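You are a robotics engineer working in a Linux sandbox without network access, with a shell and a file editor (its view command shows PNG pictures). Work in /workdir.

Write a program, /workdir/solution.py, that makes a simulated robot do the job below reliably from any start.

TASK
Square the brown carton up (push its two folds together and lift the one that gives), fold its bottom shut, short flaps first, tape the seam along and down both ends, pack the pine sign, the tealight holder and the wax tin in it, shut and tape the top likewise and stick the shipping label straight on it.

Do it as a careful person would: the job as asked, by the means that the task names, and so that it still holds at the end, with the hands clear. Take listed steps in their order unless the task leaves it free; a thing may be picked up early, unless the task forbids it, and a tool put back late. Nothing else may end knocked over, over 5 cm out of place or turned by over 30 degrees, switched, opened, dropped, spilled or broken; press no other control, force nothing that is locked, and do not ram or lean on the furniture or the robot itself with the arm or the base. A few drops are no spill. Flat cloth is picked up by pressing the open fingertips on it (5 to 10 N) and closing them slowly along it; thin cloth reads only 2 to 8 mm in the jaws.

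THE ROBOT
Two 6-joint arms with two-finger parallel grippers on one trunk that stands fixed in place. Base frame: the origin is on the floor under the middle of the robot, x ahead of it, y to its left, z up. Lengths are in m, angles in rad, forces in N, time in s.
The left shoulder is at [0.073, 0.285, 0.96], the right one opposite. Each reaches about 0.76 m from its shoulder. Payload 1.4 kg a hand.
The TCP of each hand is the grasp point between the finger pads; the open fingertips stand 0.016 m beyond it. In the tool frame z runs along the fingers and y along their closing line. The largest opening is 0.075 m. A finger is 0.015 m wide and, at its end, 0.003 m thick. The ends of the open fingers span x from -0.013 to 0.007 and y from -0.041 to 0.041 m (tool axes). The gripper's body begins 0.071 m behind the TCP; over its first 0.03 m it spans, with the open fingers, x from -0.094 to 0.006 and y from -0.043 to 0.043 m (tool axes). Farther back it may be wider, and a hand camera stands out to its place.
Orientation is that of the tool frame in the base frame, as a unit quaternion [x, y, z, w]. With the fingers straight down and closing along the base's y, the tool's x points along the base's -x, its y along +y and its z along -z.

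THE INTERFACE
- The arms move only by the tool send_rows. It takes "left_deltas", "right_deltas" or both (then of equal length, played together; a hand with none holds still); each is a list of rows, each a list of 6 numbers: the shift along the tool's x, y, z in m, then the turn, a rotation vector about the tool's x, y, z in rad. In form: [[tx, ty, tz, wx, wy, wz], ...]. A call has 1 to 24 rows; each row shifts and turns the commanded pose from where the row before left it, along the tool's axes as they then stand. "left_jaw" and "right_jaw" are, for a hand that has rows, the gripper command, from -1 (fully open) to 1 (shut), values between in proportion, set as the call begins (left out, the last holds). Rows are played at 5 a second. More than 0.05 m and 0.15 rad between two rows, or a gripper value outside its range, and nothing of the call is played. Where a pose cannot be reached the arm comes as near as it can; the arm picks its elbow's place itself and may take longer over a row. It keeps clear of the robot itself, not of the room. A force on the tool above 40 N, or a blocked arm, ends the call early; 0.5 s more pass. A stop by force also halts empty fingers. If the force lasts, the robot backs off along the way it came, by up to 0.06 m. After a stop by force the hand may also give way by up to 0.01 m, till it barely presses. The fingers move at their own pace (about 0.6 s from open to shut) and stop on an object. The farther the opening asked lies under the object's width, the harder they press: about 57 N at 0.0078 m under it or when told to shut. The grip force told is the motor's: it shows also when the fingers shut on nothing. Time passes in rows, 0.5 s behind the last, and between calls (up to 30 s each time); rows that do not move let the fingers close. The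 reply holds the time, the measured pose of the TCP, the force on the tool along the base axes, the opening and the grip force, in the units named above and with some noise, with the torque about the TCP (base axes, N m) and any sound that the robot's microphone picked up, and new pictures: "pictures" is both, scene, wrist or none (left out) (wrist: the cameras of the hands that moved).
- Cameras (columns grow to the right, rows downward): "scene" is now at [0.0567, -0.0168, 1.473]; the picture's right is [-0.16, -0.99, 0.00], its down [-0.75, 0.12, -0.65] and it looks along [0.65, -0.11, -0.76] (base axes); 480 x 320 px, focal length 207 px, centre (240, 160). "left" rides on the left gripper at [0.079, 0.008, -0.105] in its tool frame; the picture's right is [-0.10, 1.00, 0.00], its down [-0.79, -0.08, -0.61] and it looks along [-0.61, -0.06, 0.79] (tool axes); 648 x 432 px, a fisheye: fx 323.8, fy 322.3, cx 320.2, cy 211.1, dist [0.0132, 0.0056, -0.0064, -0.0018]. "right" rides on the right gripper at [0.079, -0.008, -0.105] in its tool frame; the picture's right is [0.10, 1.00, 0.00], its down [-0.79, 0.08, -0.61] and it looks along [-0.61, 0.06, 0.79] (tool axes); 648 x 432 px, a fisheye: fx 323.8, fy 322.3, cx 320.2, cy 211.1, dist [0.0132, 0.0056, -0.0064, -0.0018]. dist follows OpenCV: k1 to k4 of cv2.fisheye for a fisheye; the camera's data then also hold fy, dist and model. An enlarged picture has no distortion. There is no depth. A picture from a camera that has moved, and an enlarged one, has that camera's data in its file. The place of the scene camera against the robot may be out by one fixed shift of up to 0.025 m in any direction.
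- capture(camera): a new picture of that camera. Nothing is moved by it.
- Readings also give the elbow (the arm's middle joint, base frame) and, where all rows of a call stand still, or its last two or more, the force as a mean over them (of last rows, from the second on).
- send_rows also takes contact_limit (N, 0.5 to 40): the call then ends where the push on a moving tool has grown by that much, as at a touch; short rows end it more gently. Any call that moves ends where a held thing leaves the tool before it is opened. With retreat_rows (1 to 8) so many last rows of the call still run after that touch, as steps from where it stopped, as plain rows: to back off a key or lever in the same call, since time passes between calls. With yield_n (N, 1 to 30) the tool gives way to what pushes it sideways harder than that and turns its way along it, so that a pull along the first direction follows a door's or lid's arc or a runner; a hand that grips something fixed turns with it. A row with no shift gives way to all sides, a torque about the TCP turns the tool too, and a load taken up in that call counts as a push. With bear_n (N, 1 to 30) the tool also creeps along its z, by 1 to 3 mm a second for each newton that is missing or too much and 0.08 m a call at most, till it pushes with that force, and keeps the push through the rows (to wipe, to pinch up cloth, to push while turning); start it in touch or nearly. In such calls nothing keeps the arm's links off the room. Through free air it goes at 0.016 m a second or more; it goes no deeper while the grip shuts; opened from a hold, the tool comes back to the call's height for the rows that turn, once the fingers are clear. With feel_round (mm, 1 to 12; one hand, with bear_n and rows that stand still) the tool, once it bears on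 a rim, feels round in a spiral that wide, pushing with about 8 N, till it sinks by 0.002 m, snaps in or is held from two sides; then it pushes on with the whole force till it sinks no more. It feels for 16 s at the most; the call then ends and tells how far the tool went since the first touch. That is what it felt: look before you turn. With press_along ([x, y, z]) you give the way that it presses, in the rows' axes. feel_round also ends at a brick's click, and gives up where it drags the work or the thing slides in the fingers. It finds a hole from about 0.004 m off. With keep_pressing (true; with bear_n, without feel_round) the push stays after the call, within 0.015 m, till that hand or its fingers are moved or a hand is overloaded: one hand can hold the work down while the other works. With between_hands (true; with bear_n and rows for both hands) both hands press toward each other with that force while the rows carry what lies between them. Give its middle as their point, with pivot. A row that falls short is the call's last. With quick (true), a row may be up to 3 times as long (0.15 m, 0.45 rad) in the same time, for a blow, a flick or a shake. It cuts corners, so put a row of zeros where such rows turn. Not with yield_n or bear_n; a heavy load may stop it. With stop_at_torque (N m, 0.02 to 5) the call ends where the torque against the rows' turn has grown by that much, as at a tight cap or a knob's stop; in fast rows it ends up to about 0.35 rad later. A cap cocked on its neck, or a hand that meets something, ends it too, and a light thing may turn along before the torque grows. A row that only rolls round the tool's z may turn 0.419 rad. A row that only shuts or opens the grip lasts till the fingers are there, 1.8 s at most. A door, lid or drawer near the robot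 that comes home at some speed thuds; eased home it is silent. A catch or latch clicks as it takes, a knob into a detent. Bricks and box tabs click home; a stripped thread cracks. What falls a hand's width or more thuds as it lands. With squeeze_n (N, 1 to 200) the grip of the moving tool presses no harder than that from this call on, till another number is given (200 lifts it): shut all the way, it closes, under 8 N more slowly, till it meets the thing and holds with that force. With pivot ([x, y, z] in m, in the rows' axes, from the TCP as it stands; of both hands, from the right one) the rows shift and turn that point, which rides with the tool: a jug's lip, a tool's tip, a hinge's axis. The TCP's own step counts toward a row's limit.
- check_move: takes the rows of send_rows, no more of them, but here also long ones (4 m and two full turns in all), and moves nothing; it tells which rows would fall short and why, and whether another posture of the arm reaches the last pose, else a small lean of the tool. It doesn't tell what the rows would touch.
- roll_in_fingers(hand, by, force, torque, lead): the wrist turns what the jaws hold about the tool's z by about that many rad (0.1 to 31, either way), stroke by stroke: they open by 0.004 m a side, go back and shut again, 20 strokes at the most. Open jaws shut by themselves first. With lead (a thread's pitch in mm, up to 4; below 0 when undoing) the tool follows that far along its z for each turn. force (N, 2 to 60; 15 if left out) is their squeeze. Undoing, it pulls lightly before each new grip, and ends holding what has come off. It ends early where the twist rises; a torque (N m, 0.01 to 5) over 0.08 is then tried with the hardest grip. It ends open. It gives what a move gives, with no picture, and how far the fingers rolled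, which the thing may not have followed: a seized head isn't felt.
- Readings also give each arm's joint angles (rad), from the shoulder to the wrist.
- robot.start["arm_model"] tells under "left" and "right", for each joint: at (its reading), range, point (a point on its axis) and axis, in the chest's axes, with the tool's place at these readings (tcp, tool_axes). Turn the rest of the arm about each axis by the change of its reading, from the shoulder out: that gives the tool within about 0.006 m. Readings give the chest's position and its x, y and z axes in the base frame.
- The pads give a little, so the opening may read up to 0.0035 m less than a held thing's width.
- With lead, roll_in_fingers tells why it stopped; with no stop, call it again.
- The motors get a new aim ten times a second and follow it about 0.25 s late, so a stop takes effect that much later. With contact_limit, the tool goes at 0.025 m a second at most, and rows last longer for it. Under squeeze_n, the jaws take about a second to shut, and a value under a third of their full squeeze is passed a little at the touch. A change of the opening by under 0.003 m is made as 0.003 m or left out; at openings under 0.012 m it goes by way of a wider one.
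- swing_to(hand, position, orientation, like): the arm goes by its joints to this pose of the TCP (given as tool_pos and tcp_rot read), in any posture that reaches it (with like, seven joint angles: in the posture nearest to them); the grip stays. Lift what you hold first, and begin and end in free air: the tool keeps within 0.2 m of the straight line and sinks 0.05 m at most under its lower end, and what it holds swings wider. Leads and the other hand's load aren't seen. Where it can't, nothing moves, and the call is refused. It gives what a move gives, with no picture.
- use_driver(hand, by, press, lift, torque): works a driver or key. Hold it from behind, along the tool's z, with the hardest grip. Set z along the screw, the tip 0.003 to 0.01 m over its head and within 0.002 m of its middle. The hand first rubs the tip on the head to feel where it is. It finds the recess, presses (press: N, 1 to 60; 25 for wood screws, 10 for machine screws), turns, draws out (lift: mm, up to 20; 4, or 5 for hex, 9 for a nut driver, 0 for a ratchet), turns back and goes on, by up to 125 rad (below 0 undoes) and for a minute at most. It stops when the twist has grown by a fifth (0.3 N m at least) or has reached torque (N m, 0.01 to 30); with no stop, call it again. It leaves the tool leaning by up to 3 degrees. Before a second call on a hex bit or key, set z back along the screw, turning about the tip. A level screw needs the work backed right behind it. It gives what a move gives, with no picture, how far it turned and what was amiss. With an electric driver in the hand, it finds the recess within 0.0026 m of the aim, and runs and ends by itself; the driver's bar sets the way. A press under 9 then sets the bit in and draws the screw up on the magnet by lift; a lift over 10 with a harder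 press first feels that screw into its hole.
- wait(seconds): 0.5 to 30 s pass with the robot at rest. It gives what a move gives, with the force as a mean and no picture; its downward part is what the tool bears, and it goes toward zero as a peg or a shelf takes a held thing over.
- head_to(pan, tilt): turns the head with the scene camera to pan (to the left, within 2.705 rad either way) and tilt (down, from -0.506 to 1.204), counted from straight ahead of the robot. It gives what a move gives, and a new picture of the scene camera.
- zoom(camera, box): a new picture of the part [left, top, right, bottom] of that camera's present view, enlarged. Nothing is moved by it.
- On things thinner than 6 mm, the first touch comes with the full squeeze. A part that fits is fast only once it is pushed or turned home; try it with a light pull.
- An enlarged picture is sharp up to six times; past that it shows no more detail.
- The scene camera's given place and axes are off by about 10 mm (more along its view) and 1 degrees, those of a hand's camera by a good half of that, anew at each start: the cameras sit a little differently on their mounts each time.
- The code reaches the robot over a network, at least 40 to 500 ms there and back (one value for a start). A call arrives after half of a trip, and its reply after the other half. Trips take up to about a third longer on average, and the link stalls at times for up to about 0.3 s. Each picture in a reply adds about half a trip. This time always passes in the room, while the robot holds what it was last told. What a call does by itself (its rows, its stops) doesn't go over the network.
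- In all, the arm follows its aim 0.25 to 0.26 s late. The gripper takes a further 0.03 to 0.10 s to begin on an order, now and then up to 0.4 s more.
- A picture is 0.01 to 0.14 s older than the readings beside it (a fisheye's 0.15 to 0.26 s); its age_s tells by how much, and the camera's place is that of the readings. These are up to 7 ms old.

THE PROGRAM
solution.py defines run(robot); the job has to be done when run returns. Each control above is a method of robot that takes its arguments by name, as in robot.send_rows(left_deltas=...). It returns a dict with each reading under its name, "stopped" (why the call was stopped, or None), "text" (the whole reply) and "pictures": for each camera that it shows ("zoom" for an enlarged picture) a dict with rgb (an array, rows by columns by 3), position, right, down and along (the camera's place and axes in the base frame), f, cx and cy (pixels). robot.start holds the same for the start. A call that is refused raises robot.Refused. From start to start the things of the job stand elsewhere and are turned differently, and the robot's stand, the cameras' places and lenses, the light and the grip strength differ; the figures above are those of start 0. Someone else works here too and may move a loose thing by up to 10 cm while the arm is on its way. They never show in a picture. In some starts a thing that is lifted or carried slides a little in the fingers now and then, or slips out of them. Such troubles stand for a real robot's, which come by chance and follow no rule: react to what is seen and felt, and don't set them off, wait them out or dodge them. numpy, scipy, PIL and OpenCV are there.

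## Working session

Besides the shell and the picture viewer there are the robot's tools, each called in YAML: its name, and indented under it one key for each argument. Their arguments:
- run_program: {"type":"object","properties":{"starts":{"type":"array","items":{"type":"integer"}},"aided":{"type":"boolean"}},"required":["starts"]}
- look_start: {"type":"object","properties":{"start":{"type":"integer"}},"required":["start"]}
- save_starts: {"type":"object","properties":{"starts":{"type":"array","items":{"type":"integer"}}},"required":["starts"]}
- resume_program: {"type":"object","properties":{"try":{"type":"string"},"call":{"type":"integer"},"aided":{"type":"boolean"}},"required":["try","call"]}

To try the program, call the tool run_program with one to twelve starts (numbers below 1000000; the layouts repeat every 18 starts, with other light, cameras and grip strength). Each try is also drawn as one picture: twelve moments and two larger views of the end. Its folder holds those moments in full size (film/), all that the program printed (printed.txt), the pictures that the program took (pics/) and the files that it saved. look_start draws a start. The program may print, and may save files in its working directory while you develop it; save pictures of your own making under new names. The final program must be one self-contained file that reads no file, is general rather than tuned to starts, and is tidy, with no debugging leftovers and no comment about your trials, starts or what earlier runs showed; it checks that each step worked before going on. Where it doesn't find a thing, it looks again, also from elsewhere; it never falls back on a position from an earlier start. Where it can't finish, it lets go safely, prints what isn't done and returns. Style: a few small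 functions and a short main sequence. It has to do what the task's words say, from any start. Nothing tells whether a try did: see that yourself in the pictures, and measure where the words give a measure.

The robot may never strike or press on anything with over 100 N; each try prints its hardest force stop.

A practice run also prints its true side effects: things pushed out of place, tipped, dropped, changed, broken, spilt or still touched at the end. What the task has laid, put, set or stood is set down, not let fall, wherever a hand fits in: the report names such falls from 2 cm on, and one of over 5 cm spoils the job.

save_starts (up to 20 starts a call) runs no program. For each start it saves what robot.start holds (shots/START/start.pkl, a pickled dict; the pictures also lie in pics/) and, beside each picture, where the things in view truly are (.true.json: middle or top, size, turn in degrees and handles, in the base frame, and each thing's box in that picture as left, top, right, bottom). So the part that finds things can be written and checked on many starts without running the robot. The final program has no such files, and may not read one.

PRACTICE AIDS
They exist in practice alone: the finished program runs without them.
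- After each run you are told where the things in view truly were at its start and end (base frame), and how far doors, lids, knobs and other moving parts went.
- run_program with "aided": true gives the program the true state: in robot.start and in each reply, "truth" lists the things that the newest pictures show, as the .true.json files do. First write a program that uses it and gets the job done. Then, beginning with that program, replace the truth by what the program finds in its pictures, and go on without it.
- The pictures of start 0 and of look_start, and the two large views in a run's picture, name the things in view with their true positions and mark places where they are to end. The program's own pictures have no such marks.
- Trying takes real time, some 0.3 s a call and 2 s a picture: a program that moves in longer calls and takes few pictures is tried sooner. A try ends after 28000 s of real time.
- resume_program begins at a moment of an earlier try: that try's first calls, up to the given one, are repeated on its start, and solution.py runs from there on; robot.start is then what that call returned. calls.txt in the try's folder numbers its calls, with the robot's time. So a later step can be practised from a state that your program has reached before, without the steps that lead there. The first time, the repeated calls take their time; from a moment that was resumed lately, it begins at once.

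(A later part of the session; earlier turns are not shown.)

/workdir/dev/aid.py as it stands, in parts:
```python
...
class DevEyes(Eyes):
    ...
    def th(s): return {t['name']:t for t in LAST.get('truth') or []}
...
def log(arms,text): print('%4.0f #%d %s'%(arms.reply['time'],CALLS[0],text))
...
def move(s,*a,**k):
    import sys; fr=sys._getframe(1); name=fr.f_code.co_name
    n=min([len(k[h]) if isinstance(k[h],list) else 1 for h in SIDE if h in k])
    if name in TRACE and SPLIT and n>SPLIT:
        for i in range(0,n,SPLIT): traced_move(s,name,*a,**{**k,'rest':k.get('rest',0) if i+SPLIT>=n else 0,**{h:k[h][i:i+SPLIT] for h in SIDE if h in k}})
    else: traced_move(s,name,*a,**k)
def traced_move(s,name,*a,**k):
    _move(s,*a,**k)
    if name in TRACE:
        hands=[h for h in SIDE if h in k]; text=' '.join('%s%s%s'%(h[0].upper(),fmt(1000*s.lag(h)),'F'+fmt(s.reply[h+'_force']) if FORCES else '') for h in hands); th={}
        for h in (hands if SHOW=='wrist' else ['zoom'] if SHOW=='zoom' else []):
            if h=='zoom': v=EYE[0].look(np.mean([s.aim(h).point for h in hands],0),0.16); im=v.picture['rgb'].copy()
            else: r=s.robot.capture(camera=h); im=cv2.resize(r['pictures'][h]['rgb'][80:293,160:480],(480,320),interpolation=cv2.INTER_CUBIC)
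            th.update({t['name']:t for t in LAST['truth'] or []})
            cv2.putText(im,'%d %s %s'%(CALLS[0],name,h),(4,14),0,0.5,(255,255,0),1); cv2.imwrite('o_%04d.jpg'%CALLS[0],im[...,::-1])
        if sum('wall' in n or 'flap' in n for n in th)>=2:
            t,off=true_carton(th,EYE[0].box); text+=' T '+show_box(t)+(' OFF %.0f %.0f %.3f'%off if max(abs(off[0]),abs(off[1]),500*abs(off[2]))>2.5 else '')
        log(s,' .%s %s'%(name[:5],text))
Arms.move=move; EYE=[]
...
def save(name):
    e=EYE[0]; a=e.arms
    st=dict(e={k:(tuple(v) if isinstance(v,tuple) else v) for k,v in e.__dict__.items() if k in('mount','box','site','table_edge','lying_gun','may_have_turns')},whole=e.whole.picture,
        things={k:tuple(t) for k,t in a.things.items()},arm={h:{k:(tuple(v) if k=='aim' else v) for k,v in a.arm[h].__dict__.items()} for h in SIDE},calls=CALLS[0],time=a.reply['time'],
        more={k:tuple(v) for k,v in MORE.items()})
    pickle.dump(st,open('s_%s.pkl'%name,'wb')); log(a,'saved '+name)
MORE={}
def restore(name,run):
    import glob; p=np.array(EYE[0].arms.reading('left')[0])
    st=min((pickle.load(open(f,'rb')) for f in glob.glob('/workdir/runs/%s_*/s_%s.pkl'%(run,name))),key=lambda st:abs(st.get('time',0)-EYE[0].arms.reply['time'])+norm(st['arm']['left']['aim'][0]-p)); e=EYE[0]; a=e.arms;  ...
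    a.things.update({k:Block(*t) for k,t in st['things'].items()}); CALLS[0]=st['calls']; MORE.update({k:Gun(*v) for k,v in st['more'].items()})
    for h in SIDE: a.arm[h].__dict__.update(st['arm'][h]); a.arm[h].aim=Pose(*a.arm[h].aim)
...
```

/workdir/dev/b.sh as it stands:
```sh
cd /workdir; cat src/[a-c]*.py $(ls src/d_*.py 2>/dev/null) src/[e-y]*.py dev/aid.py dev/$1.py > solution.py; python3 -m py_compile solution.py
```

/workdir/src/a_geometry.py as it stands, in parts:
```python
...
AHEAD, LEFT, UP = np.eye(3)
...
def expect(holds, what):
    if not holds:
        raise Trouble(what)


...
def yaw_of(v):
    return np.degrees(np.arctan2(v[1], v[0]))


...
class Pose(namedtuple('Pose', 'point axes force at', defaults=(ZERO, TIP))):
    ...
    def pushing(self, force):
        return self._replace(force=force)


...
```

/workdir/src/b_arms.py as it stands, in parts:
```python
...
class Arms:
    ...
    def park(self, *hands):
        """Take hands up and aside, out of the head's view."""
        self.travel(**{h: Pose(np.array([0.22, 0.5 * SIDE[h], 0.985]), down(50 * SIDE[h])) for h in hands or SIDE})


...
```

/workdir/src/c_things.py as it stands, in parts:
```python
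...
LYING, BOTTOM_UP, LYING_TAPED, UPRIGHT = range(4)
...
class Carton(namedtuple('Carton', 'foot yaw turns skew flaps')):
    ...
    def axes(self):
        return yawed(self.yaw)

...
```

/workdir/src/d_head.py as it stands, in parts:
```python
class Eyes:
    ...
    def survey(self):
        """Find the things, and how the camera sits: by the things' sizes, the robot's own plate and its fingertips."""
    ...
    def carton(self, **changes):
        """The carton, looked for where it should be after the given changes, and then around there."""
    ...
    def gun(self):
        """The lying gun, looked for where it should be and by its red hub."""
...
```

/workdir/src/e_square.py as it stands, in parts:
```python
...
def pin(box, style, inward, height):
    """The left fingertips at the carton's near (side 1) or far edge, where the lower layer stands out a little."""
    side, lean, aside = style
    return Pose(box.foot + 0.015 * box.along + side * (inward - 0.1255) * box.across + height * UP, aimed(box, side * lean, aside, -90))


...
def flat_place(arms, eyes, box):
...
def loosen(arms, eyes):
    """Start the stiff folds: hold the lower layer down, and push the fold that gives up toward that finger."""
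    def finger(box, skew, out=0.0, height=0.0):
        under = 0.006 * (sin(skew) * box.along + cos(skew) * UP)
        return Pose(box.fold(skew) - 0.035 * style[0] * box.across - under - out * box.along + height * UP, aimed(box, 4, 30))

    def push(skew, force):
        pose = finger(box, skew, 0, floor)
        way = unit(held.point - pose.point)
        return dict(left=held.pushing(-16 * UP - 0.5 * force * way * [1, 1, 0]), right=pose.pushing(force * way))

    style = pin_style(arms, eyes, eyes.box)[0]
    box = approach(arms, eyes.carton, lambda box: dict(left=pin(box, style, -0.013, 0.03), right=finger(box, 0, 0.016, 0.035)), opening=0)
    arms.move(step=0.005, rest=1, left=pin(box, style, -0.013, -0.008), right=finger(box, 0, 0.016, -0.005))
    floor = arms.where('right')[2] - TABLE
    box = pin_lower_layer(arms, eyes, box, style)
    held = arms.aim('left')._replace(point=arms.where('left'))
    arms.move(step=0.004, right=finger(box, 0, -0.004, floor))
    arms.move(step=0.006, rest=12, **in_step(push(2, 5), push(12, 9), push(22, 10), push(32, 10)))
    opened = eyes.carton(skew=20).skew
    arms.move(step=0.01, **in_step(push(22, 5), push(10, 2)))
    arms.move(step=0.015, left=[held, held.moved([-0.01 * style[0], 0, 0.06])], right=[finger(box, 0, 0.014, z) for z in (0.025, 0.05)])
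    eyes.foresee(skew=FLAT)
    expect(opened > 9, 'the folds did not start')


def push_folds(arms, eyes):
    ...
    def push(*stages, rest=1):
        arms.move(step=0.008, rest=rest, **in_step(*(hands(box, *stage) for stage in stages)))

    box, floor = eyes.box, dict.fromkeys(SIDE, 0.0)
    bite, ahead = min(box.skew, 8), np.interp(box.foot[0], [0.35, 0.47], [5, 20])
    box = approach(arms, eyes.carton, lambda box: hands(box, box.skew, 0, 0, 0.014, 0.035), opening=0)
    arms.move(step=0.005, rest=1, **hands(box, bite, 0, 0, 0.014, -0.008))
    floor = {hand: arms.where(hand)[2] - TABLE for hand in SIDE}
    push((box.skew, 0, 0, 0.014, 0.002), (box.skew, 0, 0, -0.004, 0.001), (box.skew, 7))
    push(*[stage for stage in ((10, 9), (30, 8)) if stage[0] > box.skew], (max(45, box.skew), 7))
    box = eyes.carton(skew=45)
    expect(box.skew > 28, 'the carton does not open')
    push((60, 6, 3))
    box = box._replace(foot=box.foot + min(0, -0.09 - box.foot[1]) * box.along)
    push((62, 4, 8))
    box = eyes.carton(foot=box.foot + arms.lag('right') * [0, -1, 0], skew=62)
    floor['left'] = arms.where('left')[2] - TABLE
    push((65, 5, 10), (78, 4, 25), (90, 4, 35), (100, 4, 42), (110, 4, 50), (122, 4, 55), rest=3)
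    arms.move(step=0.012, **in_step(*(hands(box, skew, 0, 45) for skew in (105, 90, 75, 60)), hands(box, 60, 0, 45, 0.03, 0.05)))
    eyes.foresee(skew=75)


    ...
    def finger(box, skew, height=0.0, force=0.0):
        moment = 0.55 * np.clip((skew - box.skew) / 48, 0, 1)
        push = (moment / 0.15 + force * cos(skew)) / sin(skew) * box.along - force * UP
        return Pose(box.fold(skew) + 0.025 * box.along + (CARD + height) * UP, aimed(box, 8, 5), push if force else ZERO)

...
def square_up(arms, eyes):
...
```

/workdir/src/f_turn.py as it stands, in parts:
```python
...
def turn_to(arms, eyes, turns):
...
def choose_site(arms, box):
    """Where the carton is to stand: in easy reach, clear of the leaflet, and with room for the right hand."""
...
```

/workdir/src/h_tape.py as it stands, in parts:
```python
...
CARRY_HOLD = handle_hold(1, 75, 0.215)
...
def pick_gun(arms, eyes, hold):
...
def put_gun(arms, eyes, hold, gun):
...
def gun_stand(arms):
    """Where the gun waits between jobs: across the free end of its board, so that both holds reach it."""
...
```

```bash
cd /workdir && cat dev/m2.py; ls -lt dev | head -8; grep -n "pin" dev/e*.py dev/lib*.py | grep -v spin | head -20
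```

```text
import re
def main(arms,eyes):
    arms.park(); box=Carton(on_table([0.35,0]),0,0,2,(0,0,0,0)); robot=arms.robot
    arms.travel(left=Pose(np.array([0.33,0.02,0.84]),aimed(box,5,-5,-90)),opening=0)
    for z in (0.745,0.775):
      for lean,aside,spin in ((14,-5,-90),(7,-5,-90),(0,-5,-90),(14,-25,-90),(14,15,-90),(14,-40,-90),(10,-5,-60),(10,-5,-120),(10,-5,0),(0,-5,0)):
        P=[Pose(np.array([x,0.02,z]),aimed(box,lean,aside,spin)) for x in np.arange(0.30,0.16,-0.006)]
        p,R=arms.arm['left'].command; rows=[]
        for q in P:
            rows.append([float(v) for v in (*(R.T@(q.tcp-p)),*Rot.from_matrix(R.T@q.axes).as_rotvec())]); p,R=q.tcp,q.axes
        t=robot.check_move(left_deltas=rows)['text']; m=re.search(r'rows? (\d+)',t); k=int(m.group(1))-1 if m else None
        if (lean,aside,z)==(14,-5,0.745): print(t[:400])
        if k is None: print(z,lean,aside,spin,'all'); continue
        b=balls('left',joints('left',[P[k]])[0][0]); g=PLATE.gap(b[:,:3])-b[:,3]
        print(z,lean,aside,spin,'first short x %.3f'%P[k].point[0],'model gap %.3f ball %d'%(g.min(),g.argmin()),'body' in t)
total 272
-rw-r--r-- 1 agent agent   550 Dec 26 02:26 m1.py
-rw-r--r-- 1 agent agent  1113 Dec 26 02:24 m2.py
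-rw-r--r-- 1 agent agent 10010 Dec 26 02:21 aid.py
-rw-r--r-- 1 agent agent   625 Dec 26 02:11 o.py
-rw-r--r-- 1 agent agent  1355 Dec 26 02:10 v2.py
-rw-r--r-- 1 agent agent   572 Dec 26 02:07 v3.py
-rw-r--r-- 1 agent agent   369 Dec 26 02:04 v1.py
dev/e30.py:7:        print(tag,g.end('left').round(3),g.last['left_finger_gap'],[(t['centre'],t['yaw'],t['tilt'],t['foot_top_z']) for t in r['truth'] if 'shipping' in t['name']])
dev/e6.py:24:    t=look('pinned'); c=np.array([*t['top'][:2],Z])+f*0.045
dev/lib2.py:28:    c,_,_=see.lying('pinned'); E=g.end('left'); c=c-0.035*f
dev/lib3.py:170:    def pinch(th,back=0.0,F=(0,0,0)):
dev/lib3.py:175:    g.go(left=L(0,out=0.025,z=0.04),right=pinch(0,0.055),jaw={'left':1,'right':-0.3},rest=1); g.trim('right'); g.trim('left')
dev/lib3.py:176:    g.go(left=L(0,out=0.02),right=pinch(0),step=0.012,rest=1); g.show('right')
dev/lib3.py:177:    g.go(right=pinch(0),jaw=1,rest=4); see.carton('pinched'); g.show('right')
dev/lib3.py:179:        g.go(right=pinch(t,F=-5*UP),step=0.008,rest=1); see.carton(t); g.show('right')
dev/lib3.py:180:    g.go(right=pinch(25,F=-4*UP),left=L(0),step=0.008,rest=1); see.carton('back'); g.trim('left',UP,s)
dev/lib3.py:183:        g.go(left=L(t,F),right=pinch(25,F=-4*UP-F*np.cos(np.radians(t))*f),step=0.008,rest=1); see.carton(t); g.show('left'); g.show('right'); g.trim('left',along('left',t))
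dev/lib3.py:185:    g.go(right=pinch(55,F=-2*UP),step=0.01,rest=1); see.carton('far 55')
dev/lib3.py:186:    g.go(right=pinch(40),step=0.01); g.go(right=pinch(35),jaw=-0.2,rest=2); g.go(right=pinch(30,0.06),step=0.015,rest=1); see.carton('let go')
```

View /workdir/pics/a.png

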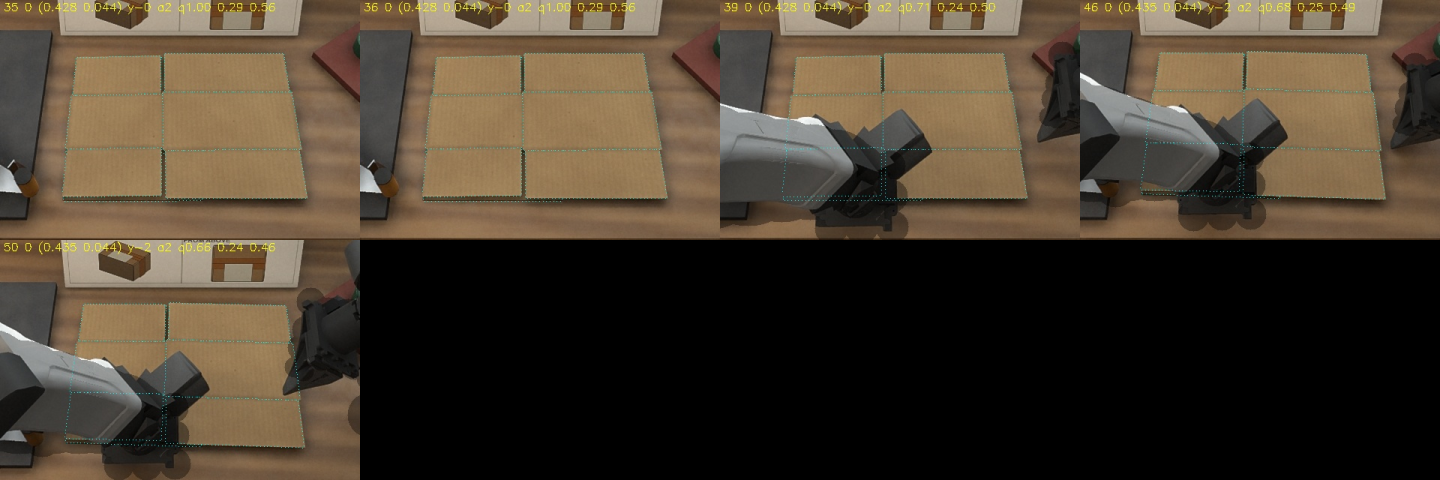

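```bash
cd /workdir && ls runs | tail -22; ls runs/072_start6; sed -n 15,50p dev/lib2.py
```

```text
064_start11
064_start14
064_start17
064_start3
064_start4
065_start0
066_start0
066_start14
067_start1
067_start14
068_start14
069_start1
069_start14
070_start1
070_start14
071_start1
071_start14
071_start4
072_start6
073_start1
073_start14
073_start4
calls.txt
film
film.png
pics
printed.txt
solution.py
    return c-0.105*s+r*(-np.cos(a)*s+np.sin(a)*UP)+o*(-np.sin(a)*s-np.cos(a)*UP)+0.0035*UP
def ease(g,see):
    c,Y,a=see.lying('start'); f,s=Y[:,0],Y[:,1]
    RL=Y@rot([1,0,0],-5)@rot([0,1,0],-14)@rot(UP,-90)@DOWN; RR=Y@rot([1,0,0],30)@DOWN
    E=c+0.035*s-0.1255*f; C=c-0.255*s-0.035*f
    L=lambda d,z=0: tip(E+d*f+z*UP,RL)
    Q=lambda d,z=0: tip(C-d*s+z*UP,RR)
    g.swing('left',*L(-0.015,0.08)); g.swing('right',*Q(0.012,0.1))
    g.go(left=L(-0.012,0.02),right=Q(0.012,0.02),jaw=1,rest=2)
    g.go(left=L(-0.012,-0.005),right=Q(0.012,-0.005),step=0.004,rest=1); g.show('left'); g.show('right')
    E[2]=g.end('left')[2]; C[2]=g.end('right')[2]
    g.go(left=[L(-0.012,0.007),L(0.008,0.007),L(0.008,0.007)],step=0.004,rest=1); g.show('left')
    g.go(left=[L(0.008,-0.002),(*L(0.008,0.0035),-15*UP)],step=0.003,rest=2); g.show('left')
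    c,_,_=see.lying('pinned'); E=g.end('left'); c=c-0.035*f
    def pair(a,P,N=15):
        q=fold_at(c,Y,a,0.15,0.006); u=unit(E-q)
        return dict(left=(*L(0),-N*UP-0.5*P*(u-u[2]*UP)),right=(*tip(q,RR),P*u))
    g.go(right=Q(-0.004,-0.002),step=0.004)
    for a,P in ((4,4),(12,9),(22,10),(32,10)):
        g.go(**pair(a,P),step=0.006,rest=2); see.lying(a); g.show('left'); g.show('right')
    g.r.wait(seconds=5); see.lying('held')
    for a,P in ((22,5),(10,2)): g.go(**pair(a,P),step=0.008)
    g.go(left=[L(0),L(-0.02,0.06)],right=[Q(0.012,0.02),Q(0.012,0.04)],step=0.015,rest=1); see.lying('let go')
def square(g,see,shift):
    c,Y,a=see.lying(); f,s=Y[:,0],Y[:,1]
    RR=Y@rot([1,0,0],30)@DOWN
    L=lambda c,lean,d=0.003,z=0: tip(c+(0.105+d)*s+z*UP,Y@rot([1,0,0],-lean)@DOWN)
    Q=lambda c,a,r=0.15,o=0.006: tip(fold_at(c,Y,a,r,o),RR)
    C=c-0.255*s
    g.go(left=[L(c,0,0.015,0.06),L(c,0,0.015,0.02)],right=[tip(C-0.012*s+0.04*UP,RR),tip(C-0.012*s+0.02*UP,RR)],step=0.015,rest=1)
    g.go(left=[L(c,0,0.015,-0.004),L(c,0,-0.002,-0.004)],right=[tip(C-0.012*s+0.006*UP,RR),Q(c,a,0.145)],step=0.004,rest=1); see.lying('touch')
    for a,F,k,lean in ((15,10,0,0),(30,10,0.15,0),(50,6,0.45,3),(70,4,0.8,20),(90,2,1,38)):
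        c1=c-k*shift*s
        g.go(left=(*L(c1,lean,z=-0.004),-F*s),right=(*Q(c1,a,0.15 if a<60 else 0.14),F*s),step=0.008,rest=2); a1=see.lying(a)[2]; g.show('left'); g.show('right')
        if a>20 and a1<10: return
    for top in (90,105,120):
```

```bash
cd /workdir && cut -c1-220 runs/071_start1/printed.txt | head -50; grep -n "def loosen" -A34 runs/071_start1/solution.py
```

```text
   6 #8 BOX 0 (0.425 0.032) y1 a-3 ?
  19 #13 tips [3. 5.]
  26 #19 BOX 0 (0.429 0.044) y-0 a2 ?
  26 #19 > lay_out
  40 #28 BOX 0 (0.391 0.048) y0 a9 TRUE 0 (0.397 0.050) y0 a2
  40 #28 > push_folds
  40 #29 BOX 0 (0.395 0.050) y0 a3
  47 #34  .push_ L(1 0 -1)F(2 0 4) R(2 0 -1)F(1 2 3) T 0 (0.397 0.050) y1 a2
  49 #36  .push_ L(2 -4 -1)F(-9 5 2) R(0 3 0)F(-6 -3 1) T 0 (0.397 0.050) y1 a2
  51 #38  .push_ L(-1 7 -2)F(7 3 3) R(3 -11 6)F(-1 -6 -5) T 0 (0.397 0.053) y-0 a2
  53 #40  .push_ L(-1 7 -2)F(3 3 2) R(1 2 9)F(-1 -8 -5) T 0 (0.398 0.054) y0 a2 OFF 0 -9 0.027
  54 #42  .push_ L(-1 6 -2)F(7 2 1) R(3 20 10)F(-1 -11 -3) T 0 (0.397 0.056) y-0 a2 OFF 0 -13 0.042
  56 #44  .push_ L(-1 5 -2)F(7 0 2) R(6 41 3)F(-8 -16 2) T 0 (0.396 0.059) y-1 a2 OFF 1 -19 0.058
  57 #46  .push_ L(0 -11 7)F(-1 10 -5) R(8 32 5)F(5 -6 2) T 0 (0.396 0.059) y-1 a2 OFF 1 -19 0.058
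  60 #48  .push_ L(2 -27 7)F(-9 14 0) R(6 20 6)F(8 -4 2) T 0 (0.396 -0.006) y-1 a2 OFF 0 -19 0.059
  62 #50  .push_ L(1 -62 7)F(7 13 13) R(2 11 9)F(-1 -2 -4) T 0 (0.398 -0.008) y0 a2 OFF 1 -20 0.063
  63 #52  .push_ L(1 -61 7)F(5 18 14) R(5 35 1)F(-6 -13 0) T 0 (0.397 -0.006) y-1 a2 OFF 1 -22 0.069
  65 #54  .push_ L(1 -60 8)F(2 23 19) R(6 57 -7)F(-8 -16 3) T 0 (0.396 -0.004) y-1 a2 OFF 1 -23 0.072
  66 #56  .push_ L(0 -56 8)F(-2 28 20) R(0 85 -12)F(-8 -23 6) T 0 (0.400 -0.007) y-0 a2 OFF 1 -23 0.072
  68 #58  .push_ L(0 -52 8)F(-2 32 20) R(6 115 -22)F(-6 -28 9) T 0 (0.398 -0.010) y-1 a2 OFF 1 -22 0.070
  70 #60  .push_ L(-5 -48 6)F(-3 22 10) R(21 80 -14)F(7 -9 7) T 0 (0.398 -0.017) y-5 a2 OFF 1 -24 0.074
  71 #62  .push_ L(-6 -50 6)F(-5 24 12) R(15 45 -4)F(8 -3 4) T 0 (0.400 -0.018) y-4 a2 OFF 1 -23 0.071
  73 #63 TROUBLE the arm was stopped: stopped in row 4 (left hand): the force on the tool passed its limit at 40 N (the readings are from after the stop); the commanded pose is now the measured one
1034:def loosen(arms, eyes):
1035-    """Start the stiff folds: hold the lower layer down, and push the fold that gives up toward that finger."""
1036-    def finger(box, skew, out=0.0, height=0.0):
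1037-        under = 0.006 * (sin(skew) * box.along + cos(skew) * UP)
1038-        return Pose(box.fold(skew) - 0.035 * box.across - under - out * box.along + height * UP, aimed(box, 0, 30))
1039-
1040-    box = approach(arms, eyes.carton, lambda box: dict(left=pin(box, -0.013, 0.03), right=finger(box, 0, 0.016, 0.035)), opening=0)
1041-    arms.move(step=0.005, rest=1, left=pin(box, -0.013, -0.008), right=finger(box, 0, 0.016, -0.005))
1042-    floor = arms.where('right')[2] - TABLE
1043-    box = pin_lower_layer(arms, eyes, box)
1044-    held = arms.aim('left')._replace(point=arms.where('left'))
1045-
1046-    def push(skew, force):
1047-        pose = finger(box, skew, 0, floor)
1048-        way = unit(held.point - pose.point)
1049-        return dict(left=held.pushing(-15 * UP - 0.5 * force * way * [1, 1, 0]), right=pose.pushing(force * way))
1050-
1051-    arms.move(step=0.004, right=finger(box, 0, -0.004, floor))
1052-    arms.move(step=0.006, rest=8, **in_step(push(4, 4), push(12, 9), push(22, 10), push(32, 10)))
1053-    arms.move(step=0.01, **in_step(push(22, 5), push(10, 2)))
1054-    arms.move(step=0.015, left=[held, held.moved([-0.02, 0, 0.06])], right=[finger(box, 0, 0.014, z) for z in (0.025, 0.05)])
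1055-    expect(eyes.carton().skew > 5, 'the folds did not start')
1056-
1057-
1058-def push_folds(arms, eyes):
1059-    """Push the two folds together and lift the one that gives, till the carton leans the other way."""
1060-    def hands(box, ahead, skew=None, force=0.0, lean=0.0, shift=0.0, up=-0.002, out=0.0, height=0.0):
1061-        skew, bite = box.skew if skew is None else skew, 0.15 * sin(min(box.skew, 8))
1062-        box = box._replace(foot=box.foot - 0.14 * shift * box.along - 0.012 * box.across)
1063-        fixed = box.foot + HALF_LENGTH * box.along
1064-        way = unit(box.fold(skew) - fixed)
1065-        left = fixed + (0.003 + out - max(up, 0) * cos(skew) / max(sin(skew), 0.5)) * box.along + (up + height) * UP
1066-        right = box.fold(skew) - (0.009 + out) * box.along + (height - bite) * UP
1067-        return dict(left=Pose(left, aimed(box, ahead, -lean), force * way * [1, 1, 0]),
1068-                    right=Pose(right, aimed(box, ahead, np.interp(skew, [10, 70], [10, 0])), -force * way))
```

```bash
cd /workdir && sed -n '1,4p;30,56p' runs/073_start1/calls.txt | cut -c1-150; for r in 069_start1 069_start14 070_start1 070_start14; do echo $r; cut -c1-170 runs/$r/printed.txt | sed -n '4,26p'; done
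```

```text
1 0.8 s swing_to
2 1.5 s swing_to
3 5.5 s send_rows
4 6.6 s head_to
30 49.2 s send_rows
31 50.6 s send_rows
32 56.0 s send_rows
33 58.3 s send_rows
34 58.4 s zoom
35 58.6 s zoom
36 58.9 s zoom
37 64.4 s send_rows
38 66.9 s send_rows
39 66.9 s zoom
40 69.6 s send_rows
41 71.2 s send_rows
42 72.4 s send_rows
43 73.5 s send_rows
44 75.1 s send_rows
45 78.0 s send_rows
46 78.1 s zoom
47 80.0 s send_rows
48 85.4 s send_rows
49 86.9 s send_rows
50 87.0 s zoom
51 89.1 s send_rows
52 91.1 s send_rows
53 93.8 s head_to
069_start1
site [0.388 0.03 ] stand [0.315 0.197] -80 edge 0.246
  26 #20 > pick_gun
  38 #26 > put_gun
  57 #35 > lay_out
  69 #44 BOX 0 (0.387 0.050) y2 a3
  69 #44 > loosen
  76 #50  .loose L[  0   2 -12] R[ 4 -1 -9] T 0 (0.389 0.052) y2 a2
  80 #52  .loose L[-3  3 -4] T 0 (0.393 0.052) y1 a2
  82 #54  .loose L[-2  5 -4] T 0 (0.393 0.051) y1 a2
  82 #55 BOX 0 (0.393 0.051) y0 a1
  84 #57  .loose R[-1 12 -3] T 0 (0.393 0.051) y1 a2
  90 #60  .loose L[  1   0 -10] R[ 5 10 16] T 0 (0.392 0.055) y0 a2 OFF -3 -8 0.033
  92 #63  .loose L[ 3  1 -4] R[9 1 2] T 0 (0.391 0.050) y-1 a2 OFF -0 -3 0.009
  94 #66  .loose L[ 15 -14  20] R[ 3 -2  3] T 0 (0.388 0.051) y-0 a2
  94 #67 BOX 0 (0.387 0.050) y-0 a1
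  94 #67 TROUBLE the folds did not start
069_start14
site [ 0.35 -0.01] stand [0.257 0.145] -80 edge 0.194
  30 #20 > pick_gun
  44 #26 > put_gun
  64 #35 > lay_out
  79 #44 BOX 0 (0.380 0.003) y0 a3
 110 #68 > loosen
 118 #74  .loose L[ -1   0 -10] R[ 1 -1 -4] T 0 (0.383 0.005) y0 a2
 122 #76  .loose L[ 0  4 -6] T 0 (0.383 0.005) y0 a2
 125 #78  .loose L[ 3  3 -4] T 0 (0.383 0.005) y0 a2
 127 #81  .loose R[-2  8 -4] T 0 (0.383 0.005) y0 a2
 133 #84  .loose L[ 1 -1 -9] R[ 6  9 17] T 0 (0.381 0.007) y-1 a2 OFF 0 -8 0.028
 136 #87  .loose L[6 0 0] R[ 7 -2  0] T 0 (0.379 0.005) y-1 a2
 139 #90  .loose L[ 15 -16  23] R[0 0 5] T 0 (0.379 0.006) y-1 a2
 139 #91 TROUBLE the folds did not start
070_start1
site [0.388 0.03 ] stand [0.315 0.197] -80 edge 0.246
  26 #20 > pick_gun
  38 #26 > put_gun
  57 #34 saved a
  57 #35 > lay_out
  68 #44 BOX 0 (0.396 0.052) y1 a2
  68 #44 > loosen
  77 #50  .pin_l L[-2  1  0] T 0 (0.398 0.052) y1 a2
  79 #52  .pin_l L[-2  3 -4] T 0 (0.398 0.052) y1 a2
  80 #54  .pin_l L[-1  3 -1] T 0 (0.398 0.052) y1 a2
  82 #56  .pin_l L[-1  2 -2] T 0 (0.409 0.049) y-2 a2
  85 #58  .pin_l L[1 3 1] T 0 (0.410 0.049) y-2 a2
  85 #59 BOX 0 (0.402 0.050) y-4 a7 TRUE 0 (0.410 0.049) y-2 a2
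  97 #64 BOX 0 (0.405 0.067) y-7 a7 TRUE 0 (0.412 0.067) y-6 a2
  97 #64 > push_folds
  97 #65 BOX 0 (0.406 0.067) y-7 a6 TRUE 0 (0.412 0.067) y-6 a2
  97 #66 BOX 0 (0.410 0.066) y-6 a3
 106 #70  .push_ L[-1  1 -2] R[ 1  1 -1] T 0 (0.412 0.066) y-6 a2
 119 #73 TROUBLE the arm was stopped: stopped in row 10 (left hand): the force on the tool passed its limit at 40 N (the readings are from after the stop); the commanded 
070_start14
site [ 0.35 -0.01] stand [0.257 0.145] -80 edge 0.194
  30 #20 > pick_gun
  43 #26 > put_gun
  64 #34 saved a
  64 #35 > lay_out
  77 #44 BOX 0 (0.340 0.012) y2 a4
  77 #44 > loosen
     #46 left hand  row 18 (row 18: the arm would meet the robot's body; short by 0.004 m and 0.017 rad)
  83 #46 TROUBLE the arm was stopped: out of reach
```

```bash
cd /workdir && python3 - <<'E'
p='dev/aid.py'; s=open(p).read()
s=s.replace("""        log(s,' .%s %s'%(name[:5],text))""","""            if t.turns==0: text+=''.join(' %s%.0f'%(''.join(w[0] for w in n.split()[2:4]),v['now']) for n,v in th.items() if 'flap' in n and abs(v['now'])>1)
        log(s,' .%s %s'%(name[:5],text))""")
open(p,'w').write(s)
E
cat > dev/m2.py <<'E'
TRACE={'loosen','pin_lower_layer'}; SHOW='wrist'; FORCES=True; SPLIT=1
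def main(arms,eyes):
    restore('a','073'); eyes.carton(); loosen(arms,eyes)
E
sh dev/b.sh m2
```

```text
(no output)
```

resume_program:
  try: "073_start1"
  call: 34
  aided: true

```text
start 1: the program ran to its end; ended at 100 s after 51 calls; force stops 0; side effects: none; picture: runs/074_start1/film.png
truly, at the start (base frame, m): pine sign middle [0.591, -0.479, 0.764], turned -143.0 degrees; brown carton inside top [0.385, 0.045, 0.818], turned -90.0 degrees; tealight holder middle [0.481, -0.409, 0.775], turned -149.0 degrees; wax tin middle [0.562, -0.354, 0.769], turned -145.0 degrees; shipping label middle [0.505, 0.407, 0.83], turned -90.0 degrees; brown carton left bottom flap middle [0.345, 0.075, 0.748], turned to 0.0 degrees (shut 90.0, open 0.0); brown carton front bottom flap middle [0.341, 0.045, 0.742], turned to 0.0 degrees (shut 90.0, open 0.0); brown carton left wall middle [0.43, 0.075, 0.748], turned to 2.0 degrees (shut 90.0, open 0.0); red tape gun middle [0.434, 0.267, 0.784], turned 0.0 degrees; brown carton left top flap middle [0.515, 0.075, 0.748], turned to 0.0 degrees (shut 90.0, open 0.0); brown carton back bottom flap middle [0.341, -0.105, 0.751], turned to 0.0 degrees (shut 90.0, open 0.0); brown carton front top flap middle [0.519, 0.045, 0.742], turned to 0.0 degrees (shut 90.0, open 0.0); brown carton back wall middle [0.43, -0.105, 0.751], turned to 178.0 degrees (shut 90.0, open 0.0); brown carton right bottom flap middle [0.345, -0.135, 0.744], turned to -0.0 degrees (shut 90.0, open 0.0); black work board middle [0.44, 0.335, 0.747], turned -90.0 degrees; brown carton right wall middle [0.43, -0.135, 0.744], turned to 2.0 degrees (shut 90.0, open 0.0)
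truly, at the end (base frame, m): brown carton middle [0.435, 0.048, 0.742], turned -91.0 degrees; pine sign middle [0.591, -0.479, 0.764], turned -143.0 degrees; brown carton inside top [0.391, 0.049, 0.819], turned -91.0 degrees; tealight holder middle [0.481, -0.409, 0.775], turned -149.0 degrees; wax tin middle [0.562, -0.354, 0.769], turned -145.0 degrees; shipping label middle [0.505, 0.407, 0.83], turned -90.0 degrees; brown carton left bottom flap middle [0.351, 0.079, 0.75], turned to 0.6 degrees (shut 90.0, open 0.0); brown carton front bottom flap middle [0.347, 0.049, 0.742], turned to -0.2 degrees (shut 90.0, open 0.0); brown carton right bottom flap middle [0.349, -0.131, 0.747], turned to -0.0 degrees (shut 90.0, open 0.0); brown carton right wall middle [0.434, -0.132, 0.746], turned to 3.5 degrees (shut 90.0, open 0.0); brown carton back bottom flap middle [0.345, -0.1, 0.755], turned to 0.0 degrees (shut 90.0, open 0.0); brown carton back wall middle [0.434, -0.101, 0.755], turned to 176.5 degrees (shut 90.0, open 0.0); brown carton left wall middle [0.436, 0.079, 0.75], turned to 3.5 degrees (shut 90.0, open 0.0); brown carton back top flap middle [0.523, -0.102, 0.755], turned to 0.0 degrees (shut 90.0, open 0.0); red tape gun middle [0.339, 0.34, 0.784], turned -80.0 degrees; brown carton left top flap middle [0.521, 0.078, 0.75], turned to 0.0 degrees (shut 90.0, open 0.0)
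truly, parts that move: brown carton left bottom flap turns from 90 (shut) to 0 (open) degrees: 0 at the start, 0 to 4.2 on the way, 0.6 at the end; brown carton front bottom flap turns from 90 (shut) to 0 (open) degrees: 0 at the start, -3.1 to 0 on the way, -0.2 at the end; brown carton left wall turns from 90 (shut) to 0 (open) degrees: 2 at the start, 2 to 18.7 on the way, 3.5 at the end; brown carton left top flap turns from 90 (shut) to 0 (open) degrees: 0 at the start, 0 to 0 on the way, 0 at the end; brown carton back bottom flap turns from 90 (shut) to 0 (open) degrees: 0 at the start, 0 to 0 on the way, 0 at the end; brown carton front top flap turns from 90 (shut) to 0 (open) degrees: 0 at the start, 0 to 0 on the way, 0 at the end; brown carton back wall turns from 90 (shut) to 0 (open) degrees: 178 at the start, 161.3 to 178 on the way, 176.5 at the end; brown carton right bottom flap turns from 90 (shut) to 0 (open) degrees: -0 at the start, -0 to -0 on the way, -0 at the end
  58 #35 BOX 0 (0.428 0.044) y-0 a2 ?
  58 #35 > loosen
  70 #42  .loose L(0 -1 -11)F(-3 1 16) R(0 0 -9)F(-1 -3 9) T 0 (0.430 0.045) y-0 a2
  71 #44  .pin_l L(0 -1 6)F(-1 0 -5) T 0 (0.430 0.045) y-0 a2
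  72 #46  .pin_l L(2 -5 7)F(4 -6 -4) T 0 (0.430 0.045) y-0 a2
  73 #48  .pin_l L(-1 3 0)F(-5 5 3) T 0 (0.430 0.045) y-0 a2
  74 #50  .pin_l L(-1 0 -1)F(-6 5 2) T 0 (0.430 0.045) y-0 a2
  76 #52  .pin_l L(1 0 2)F(-6 5 2) T 0 (0.436 0.043) y-2 a2
  77 #54  .pin_l L(1 0 -6)F(-5 2 8) T 0 (0.436 0.043) y-2 a2
  80 #56  .pin_l L(4 0 1)F(-4 3 12) T 0 (0.436 0.043) y-2 a2
  80 #57 BOX 0 (0.435 0.043) y-2 a2
  82 #59  .loose R(-2 19 -3)F(4 -10 7) T 0 (0.436 0.043) y-2 a2
  83 #62  .loose L(1 3 0)F(3 -1 18) R(2 -2 -2)F(2 -3 -1) T 0 (0.436 0.044) y-2 a2
  85 #65  .loose L(0 3 0)F(2 0 16) R(14 -3 7)F(1 -9 -5) T 0 (0.436 0.044) y-2 a7
  87 #68  .loose L(0 3 0)F(2 -1 15) R(14 -1 10)F(-1 -9 -6) T 0 (0.436 0.044) y-2 a16 lb1
  91 #71  .loose L(-1 2 -1)F(0 3 16) R(7 6 20)F(2 -9 -9) T 0 (0.438 0.048) y-0 a17 OFF -2 -1 0.010 lb4 fb-3
  91 #72 BOX 0 (0.436 0.043) y-0 a23 TRUE 0 (0.438 0.048) y-0 a17
  92 #75  .loose L(0 2 0)F(2 1 13) R(7 -3 4)F(1 -2 3) T 0 (0.438 0.046) y-1 a19 lb2 fb-1
  94 #78  .loose L(0 2 0)F(3 -2 16) R(6 -3 0)F(1 0 4) T 0 (0.438 0.047) y-1 a9
  95 #81  .loose L(1 1 0)F(2 -3 15) R(-1 -3 -3)F(-7 3 2) T 0 (0.438 0.046) y-1 a4
  97 #84  .loose L(27 -25 34)F(0 1 -5) R(-1 -3 5)F(0 1 -5) T 0 (0.436 0.048) y-1 a4
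```

```bash
cd /workdir && python3 - <<'E'
p='src/e_square.py'; s=open(p).read()
old=s[s.index("    arms.move(step=0.004, right=finger(box, 0, -0.004, floor))"):s.index("    opened = eyes.carton(skew=20)")]
new='''    arms.move(step=0.004, rest=2, right=[finger(box, 2, 0.014, floor + 0.002), finger(box, 2, -0.006, floor)])
    for stage in ((2, 6), (12, 9), (22, 11), (30, 12)):
        arms.move(step=0.006, rest=2, **push(*stage))
'''
s=s.replace(old,new).replace("held.pushing(-16 * UP - 0.5","held.pushing(-20 * UP - 0.5")
open(p,'w').write(s)
E
cat > dev/m1.py <<'E'
TRACE={'push','loosen'}; SHOW='wrist'; FORCES=True
def main(arms,eyes):
    arms.park(); eyes.survey(); eyes.site=choose_site(arms,eyes.box); MORE['home']=eyes.gun(); MORE['stand']=stand=gun_stand(arms)
    print('site',eyes.site[:2],'stand',stand.roller[:2],round(yaw_of(stand.axes[:,0])),'edge %.3f'%eyes.table_edge,'flat',flat_place(arms,eyes,eyes.box).foot[:2])
    pick_gun(arms,eyes,CARRY_HOLD); put_gun(arms,eyes,CARRY_HOLD,stand); arms.park('left'); eyes.gun(); save('a')
    square_up(arms,eyes); save('b')
    turn_to(arms,eyes,BOTTOM_UP); save('c')
E
cat > dev/m2.py <<'E'
TRACE={'push','loosen'}; SHOW='wrist'; FORCES=True
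def main(arms,eyes):
    restore('a','073'); square_up(arms,eyes); save('b')
E
sh dev/b.sh m2
```

```text
(no output)
```

resume_program:
  try: "073_start1"
  call: 34
  aided: true

```text
start 1: the program ran to its end; ended at 114 s after 49 calls; force stops 0; side effects: order carton right is still touched; order carton left is still touched; picture: runs/075_start1/film.png
truly, at the start (base frame, m): pine sign middle [0.591, -0.479, 0.764], turned -143.0 degrees; brown carton inside top [0.385, 0.045, 0.818], turned -90.0 degrees; tealight holder middle [0.481, -0.409, 0.775], turned -149.0 degrees; wax tin middle [0.562, -0.354, 0.769], turned -145.0 degrees; shipping label middle [0.505, 0.407, 0.83], turned -90.0 degrees; brown carton left bottom flap middle [0.345, 0.075, 0.748], turned to 0.0 degrees (shut 90.0, open 0.0); brown carton front bottom flap middle [0.341, 0.045, 0.742], turned to 0.0 degrees (shut 90.0, open 0.0); brown carton left wall middle [0.43, 0.075, 0.748], turned to 2.0 degrees (shut 90.0, open 0.0); red tape gun middle [0.434, 0.267, 0.784], turned 0.0 degrees; brown carton left top flap middle [0.515, 0.075, 0.748], turned to 0.0 degrees (shut 90.0, open 0.0); brown carton back bottom flap middle [0.341, -0.105, 0.751], turned to 0.0 degrees (shut 90.0, open 0.0); brown carton front top flap middle [0.519, 0.045, 0.742], turned to 0.0 degrees (shut 90.0, open 0.0); brown carton back wall middle [0.43, -0.105, 0.751], turned to 178.0 degrees (shut 90.0, open 0.0); brown carton right bottom flap middle [0.345, -0.135, 0.744], turned to -0.0 degrees (shut 90.0, open 0.0); black work board middle [0.44, 0.335, 0.747], turned -90.0 degrees; brown carton right wall middle [0.43, -0.135, 0.744], turned to 2.0 degrees (shut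 90.0, open 0.0)
truly, at the end (base frame, m): brown carton middle [0.439, 0.047, 0.753], turned -94.0 degrees; pine sign middle [0.591, -0.479, 0.764], turned -143.0 degrees; brown carton inside top [0.395, 0.059, 0.829], turned -94.0 degrees; tealight holder middle [0.481, -0.409, 0.775], turned -149.0 degrees; wax tin middle [0.562, -0.354, 0.769], turned -145.0 degrees; shipping label middle [0.505, 0.407, 0.83], turned -90.0 degrees; brown carton left wall middle [0.442, 0.087, 0.782], turned to 22.9 degrees (shut 90.0, open 0.0); brown carton right wall middle [0.428, -0.123, 0.801], turned to 22.9 degrees (shut 90.0, open 0.0); brown carton left bottom flap middle [0.357, 0.093, 0.781], turned to 0.6 degrees (shut 90.0, open 0.0); brown carton right bottom flap middle [0.343, -0.117, 0.801], turned to -0.0 degrees (shut 90.0, open 0.0); brown carton back wall middle [0.431, -0.083, 0.83], turned to 157.1 degrees (shut 90.0, open 0.0); brown carton front bottom flap middle [0.35, 0.053, 0.753], turned to -0.2 degrees (shut 90.0, open 0.0); brown carton left top flap middle [0.526, 0.082, 0.782], turned to 0.0 degrees (shut 90.0, open 0.0); brown carton back bottom flap middle [0.342, -0.077, 0.83], turned to 0.0 degrees (shut 90.0, open 0.0); brown carton front top flap middle [0.528, 0.042, 0.753], turned to 0.1 degrees (shut 90.0, open 0.0); brown carton back top flap middle [0.519, -0.089, 0.83], turned to 0.0 degrees (shut 90.0, open 0.0)
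truly, parts that move: brown carton left bottom flap turns from 90 (shut) to 0 (open) degrees: 0 at the start, 0 to 4.1 on the way, 0.6 at the end; brown carton front bottom flap turns from 90 (shut) to 0 (open) degrees: 0 at the start, -3 to 0 on the way, -0.2 at the end; brown carton left wall turns from 90 (shut) to 0 (open) degrees: 2 at the start, 2 to 22.9 on the way, 22.9 at the end; brown carton left top flap turns from 90 (shut) to 0 (open) degrees: 0 at the start, 0 to 0 on the way, 0 at the end; brown carton back bottom flap turns from 90 (shut) to 0 (open) degrees: 0 at the start, 0 to 0 on the way, 0 at the end; brown carton front top flap turns from 90 (shut) to 0 (open) degrees: 0 at the start, 0 to 0.1 on the way, 0.1 at the end; brown carton back wall turns from 90 (shut) to 0 (open) degrees: 178 at the start, 157.1 to 178 on the way, 157.1 at the end; brown carton right bottom flap turns from 90 (shut) to 0 (open) degrees: -0 at the start, -0 to -0 on the way, -0 at the end
  58 #35 BOX 0 (0.428 0.044) y-0 a2 ?
  58 #35 > lay_out
  58 #35 > loosen
  70 #42  .loose L(1 -2 -11)F(-4 1 17) R(1 0 -9)F(-2 -3 9) T 0 (0.430 0.045) y-0 a2
  78 #48 BOX 0 (0.433 0.043) y-2 a2
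  81 #50  .loose R(3 12 3)F(7 -8 3) T 0 (0.435 0.044) y-2 a2
  83 #53  .loose L(1 3 0)F(3 0 20) R(6 -2 0)F(0 -4 0) T 0 (0.435 0.044) y-2 a2
  85 #56  .loose L(1 3 0)F(2 0 21) R(6 -3 7)F(0 -10 -5) T 0 (0.435 0.044) y-2 a9
  87 #59  .loose L(0 3 0)F(1 2 21) R(7 0 13)F(3 -10 -7) T 0 (0.435 0.044) y-2 a16 lb1
  89 #62  .loose L(0 3 -1)F(0 3 21) R(5 6 22)F(3 -11 -11) T 0 (0.435 0.046) y-1 a16 OFF -1 -1 0.009 lb4 fb-3
  89 #63 BOX 0 (0.435 0.041) y-1 a21 TRUE 0 (0.435 0.046) y-1 a16
  91 #66  .loose L(1 2 0)F(0 1 18) R(3 -2 1)F(1 -1 3) T 0 (0.436 0.045) y-2 a10
  94 #69  .loose L(26 -27 34)F(1 2 -4) R(1 -3 6)F(-2 1 -4) T 0 (0.433 0.047) y-1 a2
  94 #69 > push_folds
  94 #70 BOX 0 (0.425 0.048) y-3 a8 TRUE 0 (0.433 0.047) y-1 a2
  99 #72 BOX 0 (0.431 0.046) y-1 a2
 107 #78  .push L(-6 30 -5)F(0 3 2) R(2 10 0)F(-1 -8 8) T 0 (0.437 0.026) y-2 a2
 111 #81  .push L(-10 8 -3)F(1 5 2) R(4 17 10)F(-1 -11 -3) T 0 (0.440 0.051) y-4 a18 OFF -0 -8 0.024
 111 #82 BOX 0 (0.439 0.043) y-1 a27 TRUE 0 (0.440 0.051) y-4 a18 OFF -0 -8
 111 #82 TROUBLE the carton does not open
```

```bash
cd /workdir && python3 - <<'E'
p='src/e_square.py'; s=open(p).read()
s=s.replace("box.foot + 0.015 * box.along + side","box.foot + 0.04 * box.along + side")
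old=s[s.index("    push((box.skew, 0, 0, 0.014, 0.002)"):s.index("    box = box._replace(foot=box.foot + min(0")]
new='''    push((box.skew, 0, 0, 0.014, 0.003), (box.skew, 0, 0, -0.004, 0.002), rest=2)
    for stage in ((box.skew, 8), (12, 12), (28, 12), (45, 11)):
        push((max(stage[0], box.skew), stage[1]), rest=2)
    box = eyes.carton(skew=45)
    expect(box.skew > 28, 'the carton does not open')
    push((60, 8, 3))
'''
s=s.replace(old,new).replace("push((62, 4, 8))","push((62, 6, 8))").replace("push((65, 5, 10), (78, 4, 25), (90, 4, 35)","push((65, 6, 10), (78, 5, 25), (90, 4, 35)")
open(p,'w').write(s)
E
sh dev/b.sh m2
```

```text
(no output)
```

resume_program:
  try: "073_start1"
  call: 34
  aided: true

```text
start 1: the program ran to its end; ended at 156 s after 79 calls; force stops 0; side effects: none; picture: runs/076_start1/film.png
truly, at the start (base frame, m): pine sign middle [0.591, -0.479, 0.764], turned -143.0 degrees; brown carton inside top [0.385, 0.045, 0.818], turned -90.0 degrees; tealight holder middle [0.481, -0.409, 0.775], turned -149.0 degrees; wax tin middle [0.562, -0.354, 0.769], turned -145.0 degrees; shipping label middle [0.505, 0.407, 0.83], turned -90.0 degrees; brown carton left bottom flap middle [0.345, 0.075, 0.748], turned to 0.0 degrees (shut 90.0, open 0.0); brown carton front bottom flap middle [0.341, 0.045, 0.742], turned to 0.0 degrees (shut 90.0, open 0.0); brown carton left wall middle [0.43, 0.075, 0.748], turned to 2.0 degrees (shut 90.0, open 0.0); red tape gun middle [0.434, 0.267, 0.784], turned 0.0 degrees; brown carton left top flap middle [0.515, 0.075, 0.748], turned to 0.0 degrees (shut 90.0, open 0.0); brown carton back bottom flap middle [0.341, -0.105, 0.751], turned to 0.0 degrees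 (shut 90.0, open 0.0); brown carton front top flap middle [0.519, 0.045, 0.742], turned to 0.0 degrees (shut 90.0, open 0.0); brown carton back wall middle [0.43, -0.105, 0.751], turned to 178.0 degrees (shut 90.0, open 0.0); brown carton right bottom flap middle [0.345, -0.135, 0.744], turned to -0.0 degrees (shut 90.0, open 0.0); black work board middle [0.44, 0.335, 0.747], turned -90.0 degrees; brown carton right wall middle [0.43, -0.135, 0.744], turned to 2.0 degrees (shut 90.0, open 0.0)
truly, at the end (base frame, m): brown carton middle [0.427, -0.101, 0.742], turned -91.0 degrees; pine sign middle [0.591, -0.479, 0.764], turned -143.0 degrees; tealight holder middle [0.481, -0.409, 0.775], turned -149.0 degrees; wax tin middle [0.562, -0.354, 0.769], turned -145.0 degrees; shipping label middle [0.505, 0.407, 0.83], turned -90.0 degrees; brown carton back wall middle [0.427, -0.111, 0.895], turned to 94.0 degrees (shut 90.0, open 0.0); brown carton back bottom flap middle [0.338, -0.11, 0.895], turned to 0.0 degrees (shut 90.0, open 0.0); brown carton back top flap middle [0.516, -0.113, 0.895], turned to 0.0 degrees (shut 90.0, open 0.0); brown carton right wall middle [0.425, -0.213, 0.818], turned to 86.0 degrees (shut 90.0, open 0.0); brown carton right bottom flap middle [0.34, -0.211, 0.818], turned to -0.0 degrees (shut 90.0, open 0.0); brown carton right top flap middle [0.51, -0.215, 0.818], turned to -0.0 degrees (shut 90.0, open 0.0); brown carton left wall middle [0.429, 0.001, 0.819], turned to 86.0 degrees (shut 90.0, open 0.0); brown carton left bottom flap middle [0.344, 0.003, 0.819], turned to -0.3 degrees (shut 90.0, open 0.0); brown carton left top flap middle [0.514, -0.001, 0.819], turned to 0.0 degrees (shut 90.0, open 0.0); brown carton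 front bottom flap middle [0.338, -0.099, 0.742], turned to 0.0 degrees (shut 90.0, open 0.0); red tape gun middle [0.339, 0.34, 0.784], turned -80.0 degrees
truly, parts that move: brown carton left bottom flap turns from 90 (shut) to 0 (open) degrees: 0 at the start, -0.3 to 1.5 on the way, -0.3 at the end; brown carton front bottom flap turns from 90 (shut) to 0 (open) degrees: 0 at the start, -0.2 to 0 on the way, 0 at the end; brown carton left wall turns from 90 (shut) to 0 (open) degrees: 2 at the start, 2 to 135 on the way, 86 at the end; brown carton left top flap turns from 90 (shut) to 0 (open) degrees: 0 at the start, 0 to 0 on the way, 0 at the end; brown carton back bottom flap turns from 90 (shut) to 0 (open) degrees: 0 at the start, 0 to 0 on the way, 0 at the end; brown carton front top flap turns from 90 (shut) to 0 (open) degrees: 0 at the start, 0 to 0 on the way, 0 at the end; brown carton back wall turns from 90 (shut) to 0 (open) degrees: 178 at the start, 45 to 178 on the way, 94 at the end; brown carton right bottom flap turns from 90 (shut) to 0 (open) degrees: -0 at the start, -0 to -0 on the way, -0 at the end
  58 #35 BOX 0 (0.428 0.044) y-0 a2 ?
  58 #35 > lay_out
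  58 #35 > loosen
  69 #42  .loose L(1 -1 -11)F(-3 2 16) R(0 1 -9)F(-2 -2 9) T 0 (0.430 0.045) y-0 a2
  81 #50  .loose R(3 12 3)F(5 -7 2) T 0 (0.433 0.044) y-1 a2
  82 #53  .loose L(1 3 0)F(3 -2 20) R(5 -3 0)F(1 -4 1) T 0 (0.433 0.044) y-1 a2
  84 #56  .loose L(1 3 0)F(2 0 19) R(6 -3 7)F(1 -9 -6) T 0 (0.433 0.044) y-1 a9
  87 #59  .loose L(0 3 0)F(2 2 20) R(6 -3 6)F(1 -11 -4) T 0 (0.433 0.044) y-1 a19
  89 #62  .loose L(0 3 -1)F(1 3 20) R(6 2 16)F(2 -10 -8) T 0 (0.433 0.044) y-1 a23 lb2
  89 #63 BOX 0 (0.432 0.043) y-1 a22
  91 #66  .loose L(2 2 0)F(1 1 21) R(4 -2 0)F(0 -1 4) T 0 (0.433 0.044) y-1 a10
  93 #69  .loose L(29 -23 30)F(1 1 -5) R(0 -3 5)F(-1 2 -5) T 0 (0.431 0.046) y-1 a6
  93 #69 > push_folds
  93 #70 BOX 0 (0.430 0.045) y-1 a6
 106 #77  .push L(-1 0 -2)F(-8 5 2) R(-6 0 0)F(-4 -2 0) T 0 (0.431 0.046) y-1 a6
 108 #80  .push L(-5 10 -5)F(1 4 5) R(-5 -11 -3)F(3 -4 1) T 0 (0.432 0.046) y-2 a6
 109 #83  .push L(-5 12 -5)F(0 8 6) R(-3 -11 -1)F(-2 -11 -4) T 0 (0.431 0.046) y-2 a10
 111 #86  .push L(-5 11 -4)F(0 8 4) R(-3 -8 -1)F(-1 -12 -3) T 0 (0.432 0.046) y-2 a26
 114 #89  .push L(-5 9 -4)F(0 8 4) R(-4 -9 -6)F(-1 -11 1) T 0 (0.432 0.046) y-2 a45
 114 #90 BOX 0 (0.431 0.045) y-2 a45
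 116 #93  .push L(-3 7 -4)F(8 2 2) R(-4 -17 -11)F(-9 -9 4) T 0 (0.432 0.046) y-2 a65
 120 #96  .push L(-3 6 -6)F(-7 13 2) R(-5 -11 -4)F(6 -2 5) T 0 (0.430 -0.083) y-2 a61
 120 #97 BOX 0 (0.429 -0.085) y-2 a61
 127 #101  .push L(1 3 -3)F(2 2 3) R(-2 -3 -3)F(-7 -7 2) T 0 (0.429 -0.086) y-2 a126 OFF -0 3 0.009
 132 #103 BOX 0 (0.427 -0.082) y-2 a68
 132 #103 > press_over
 153 #112 BOX 0 (0.426 -0.115) y-2 a90 TRUE 0 (0.427 -0.101) y-1 a86
 153 #112 saved b
```

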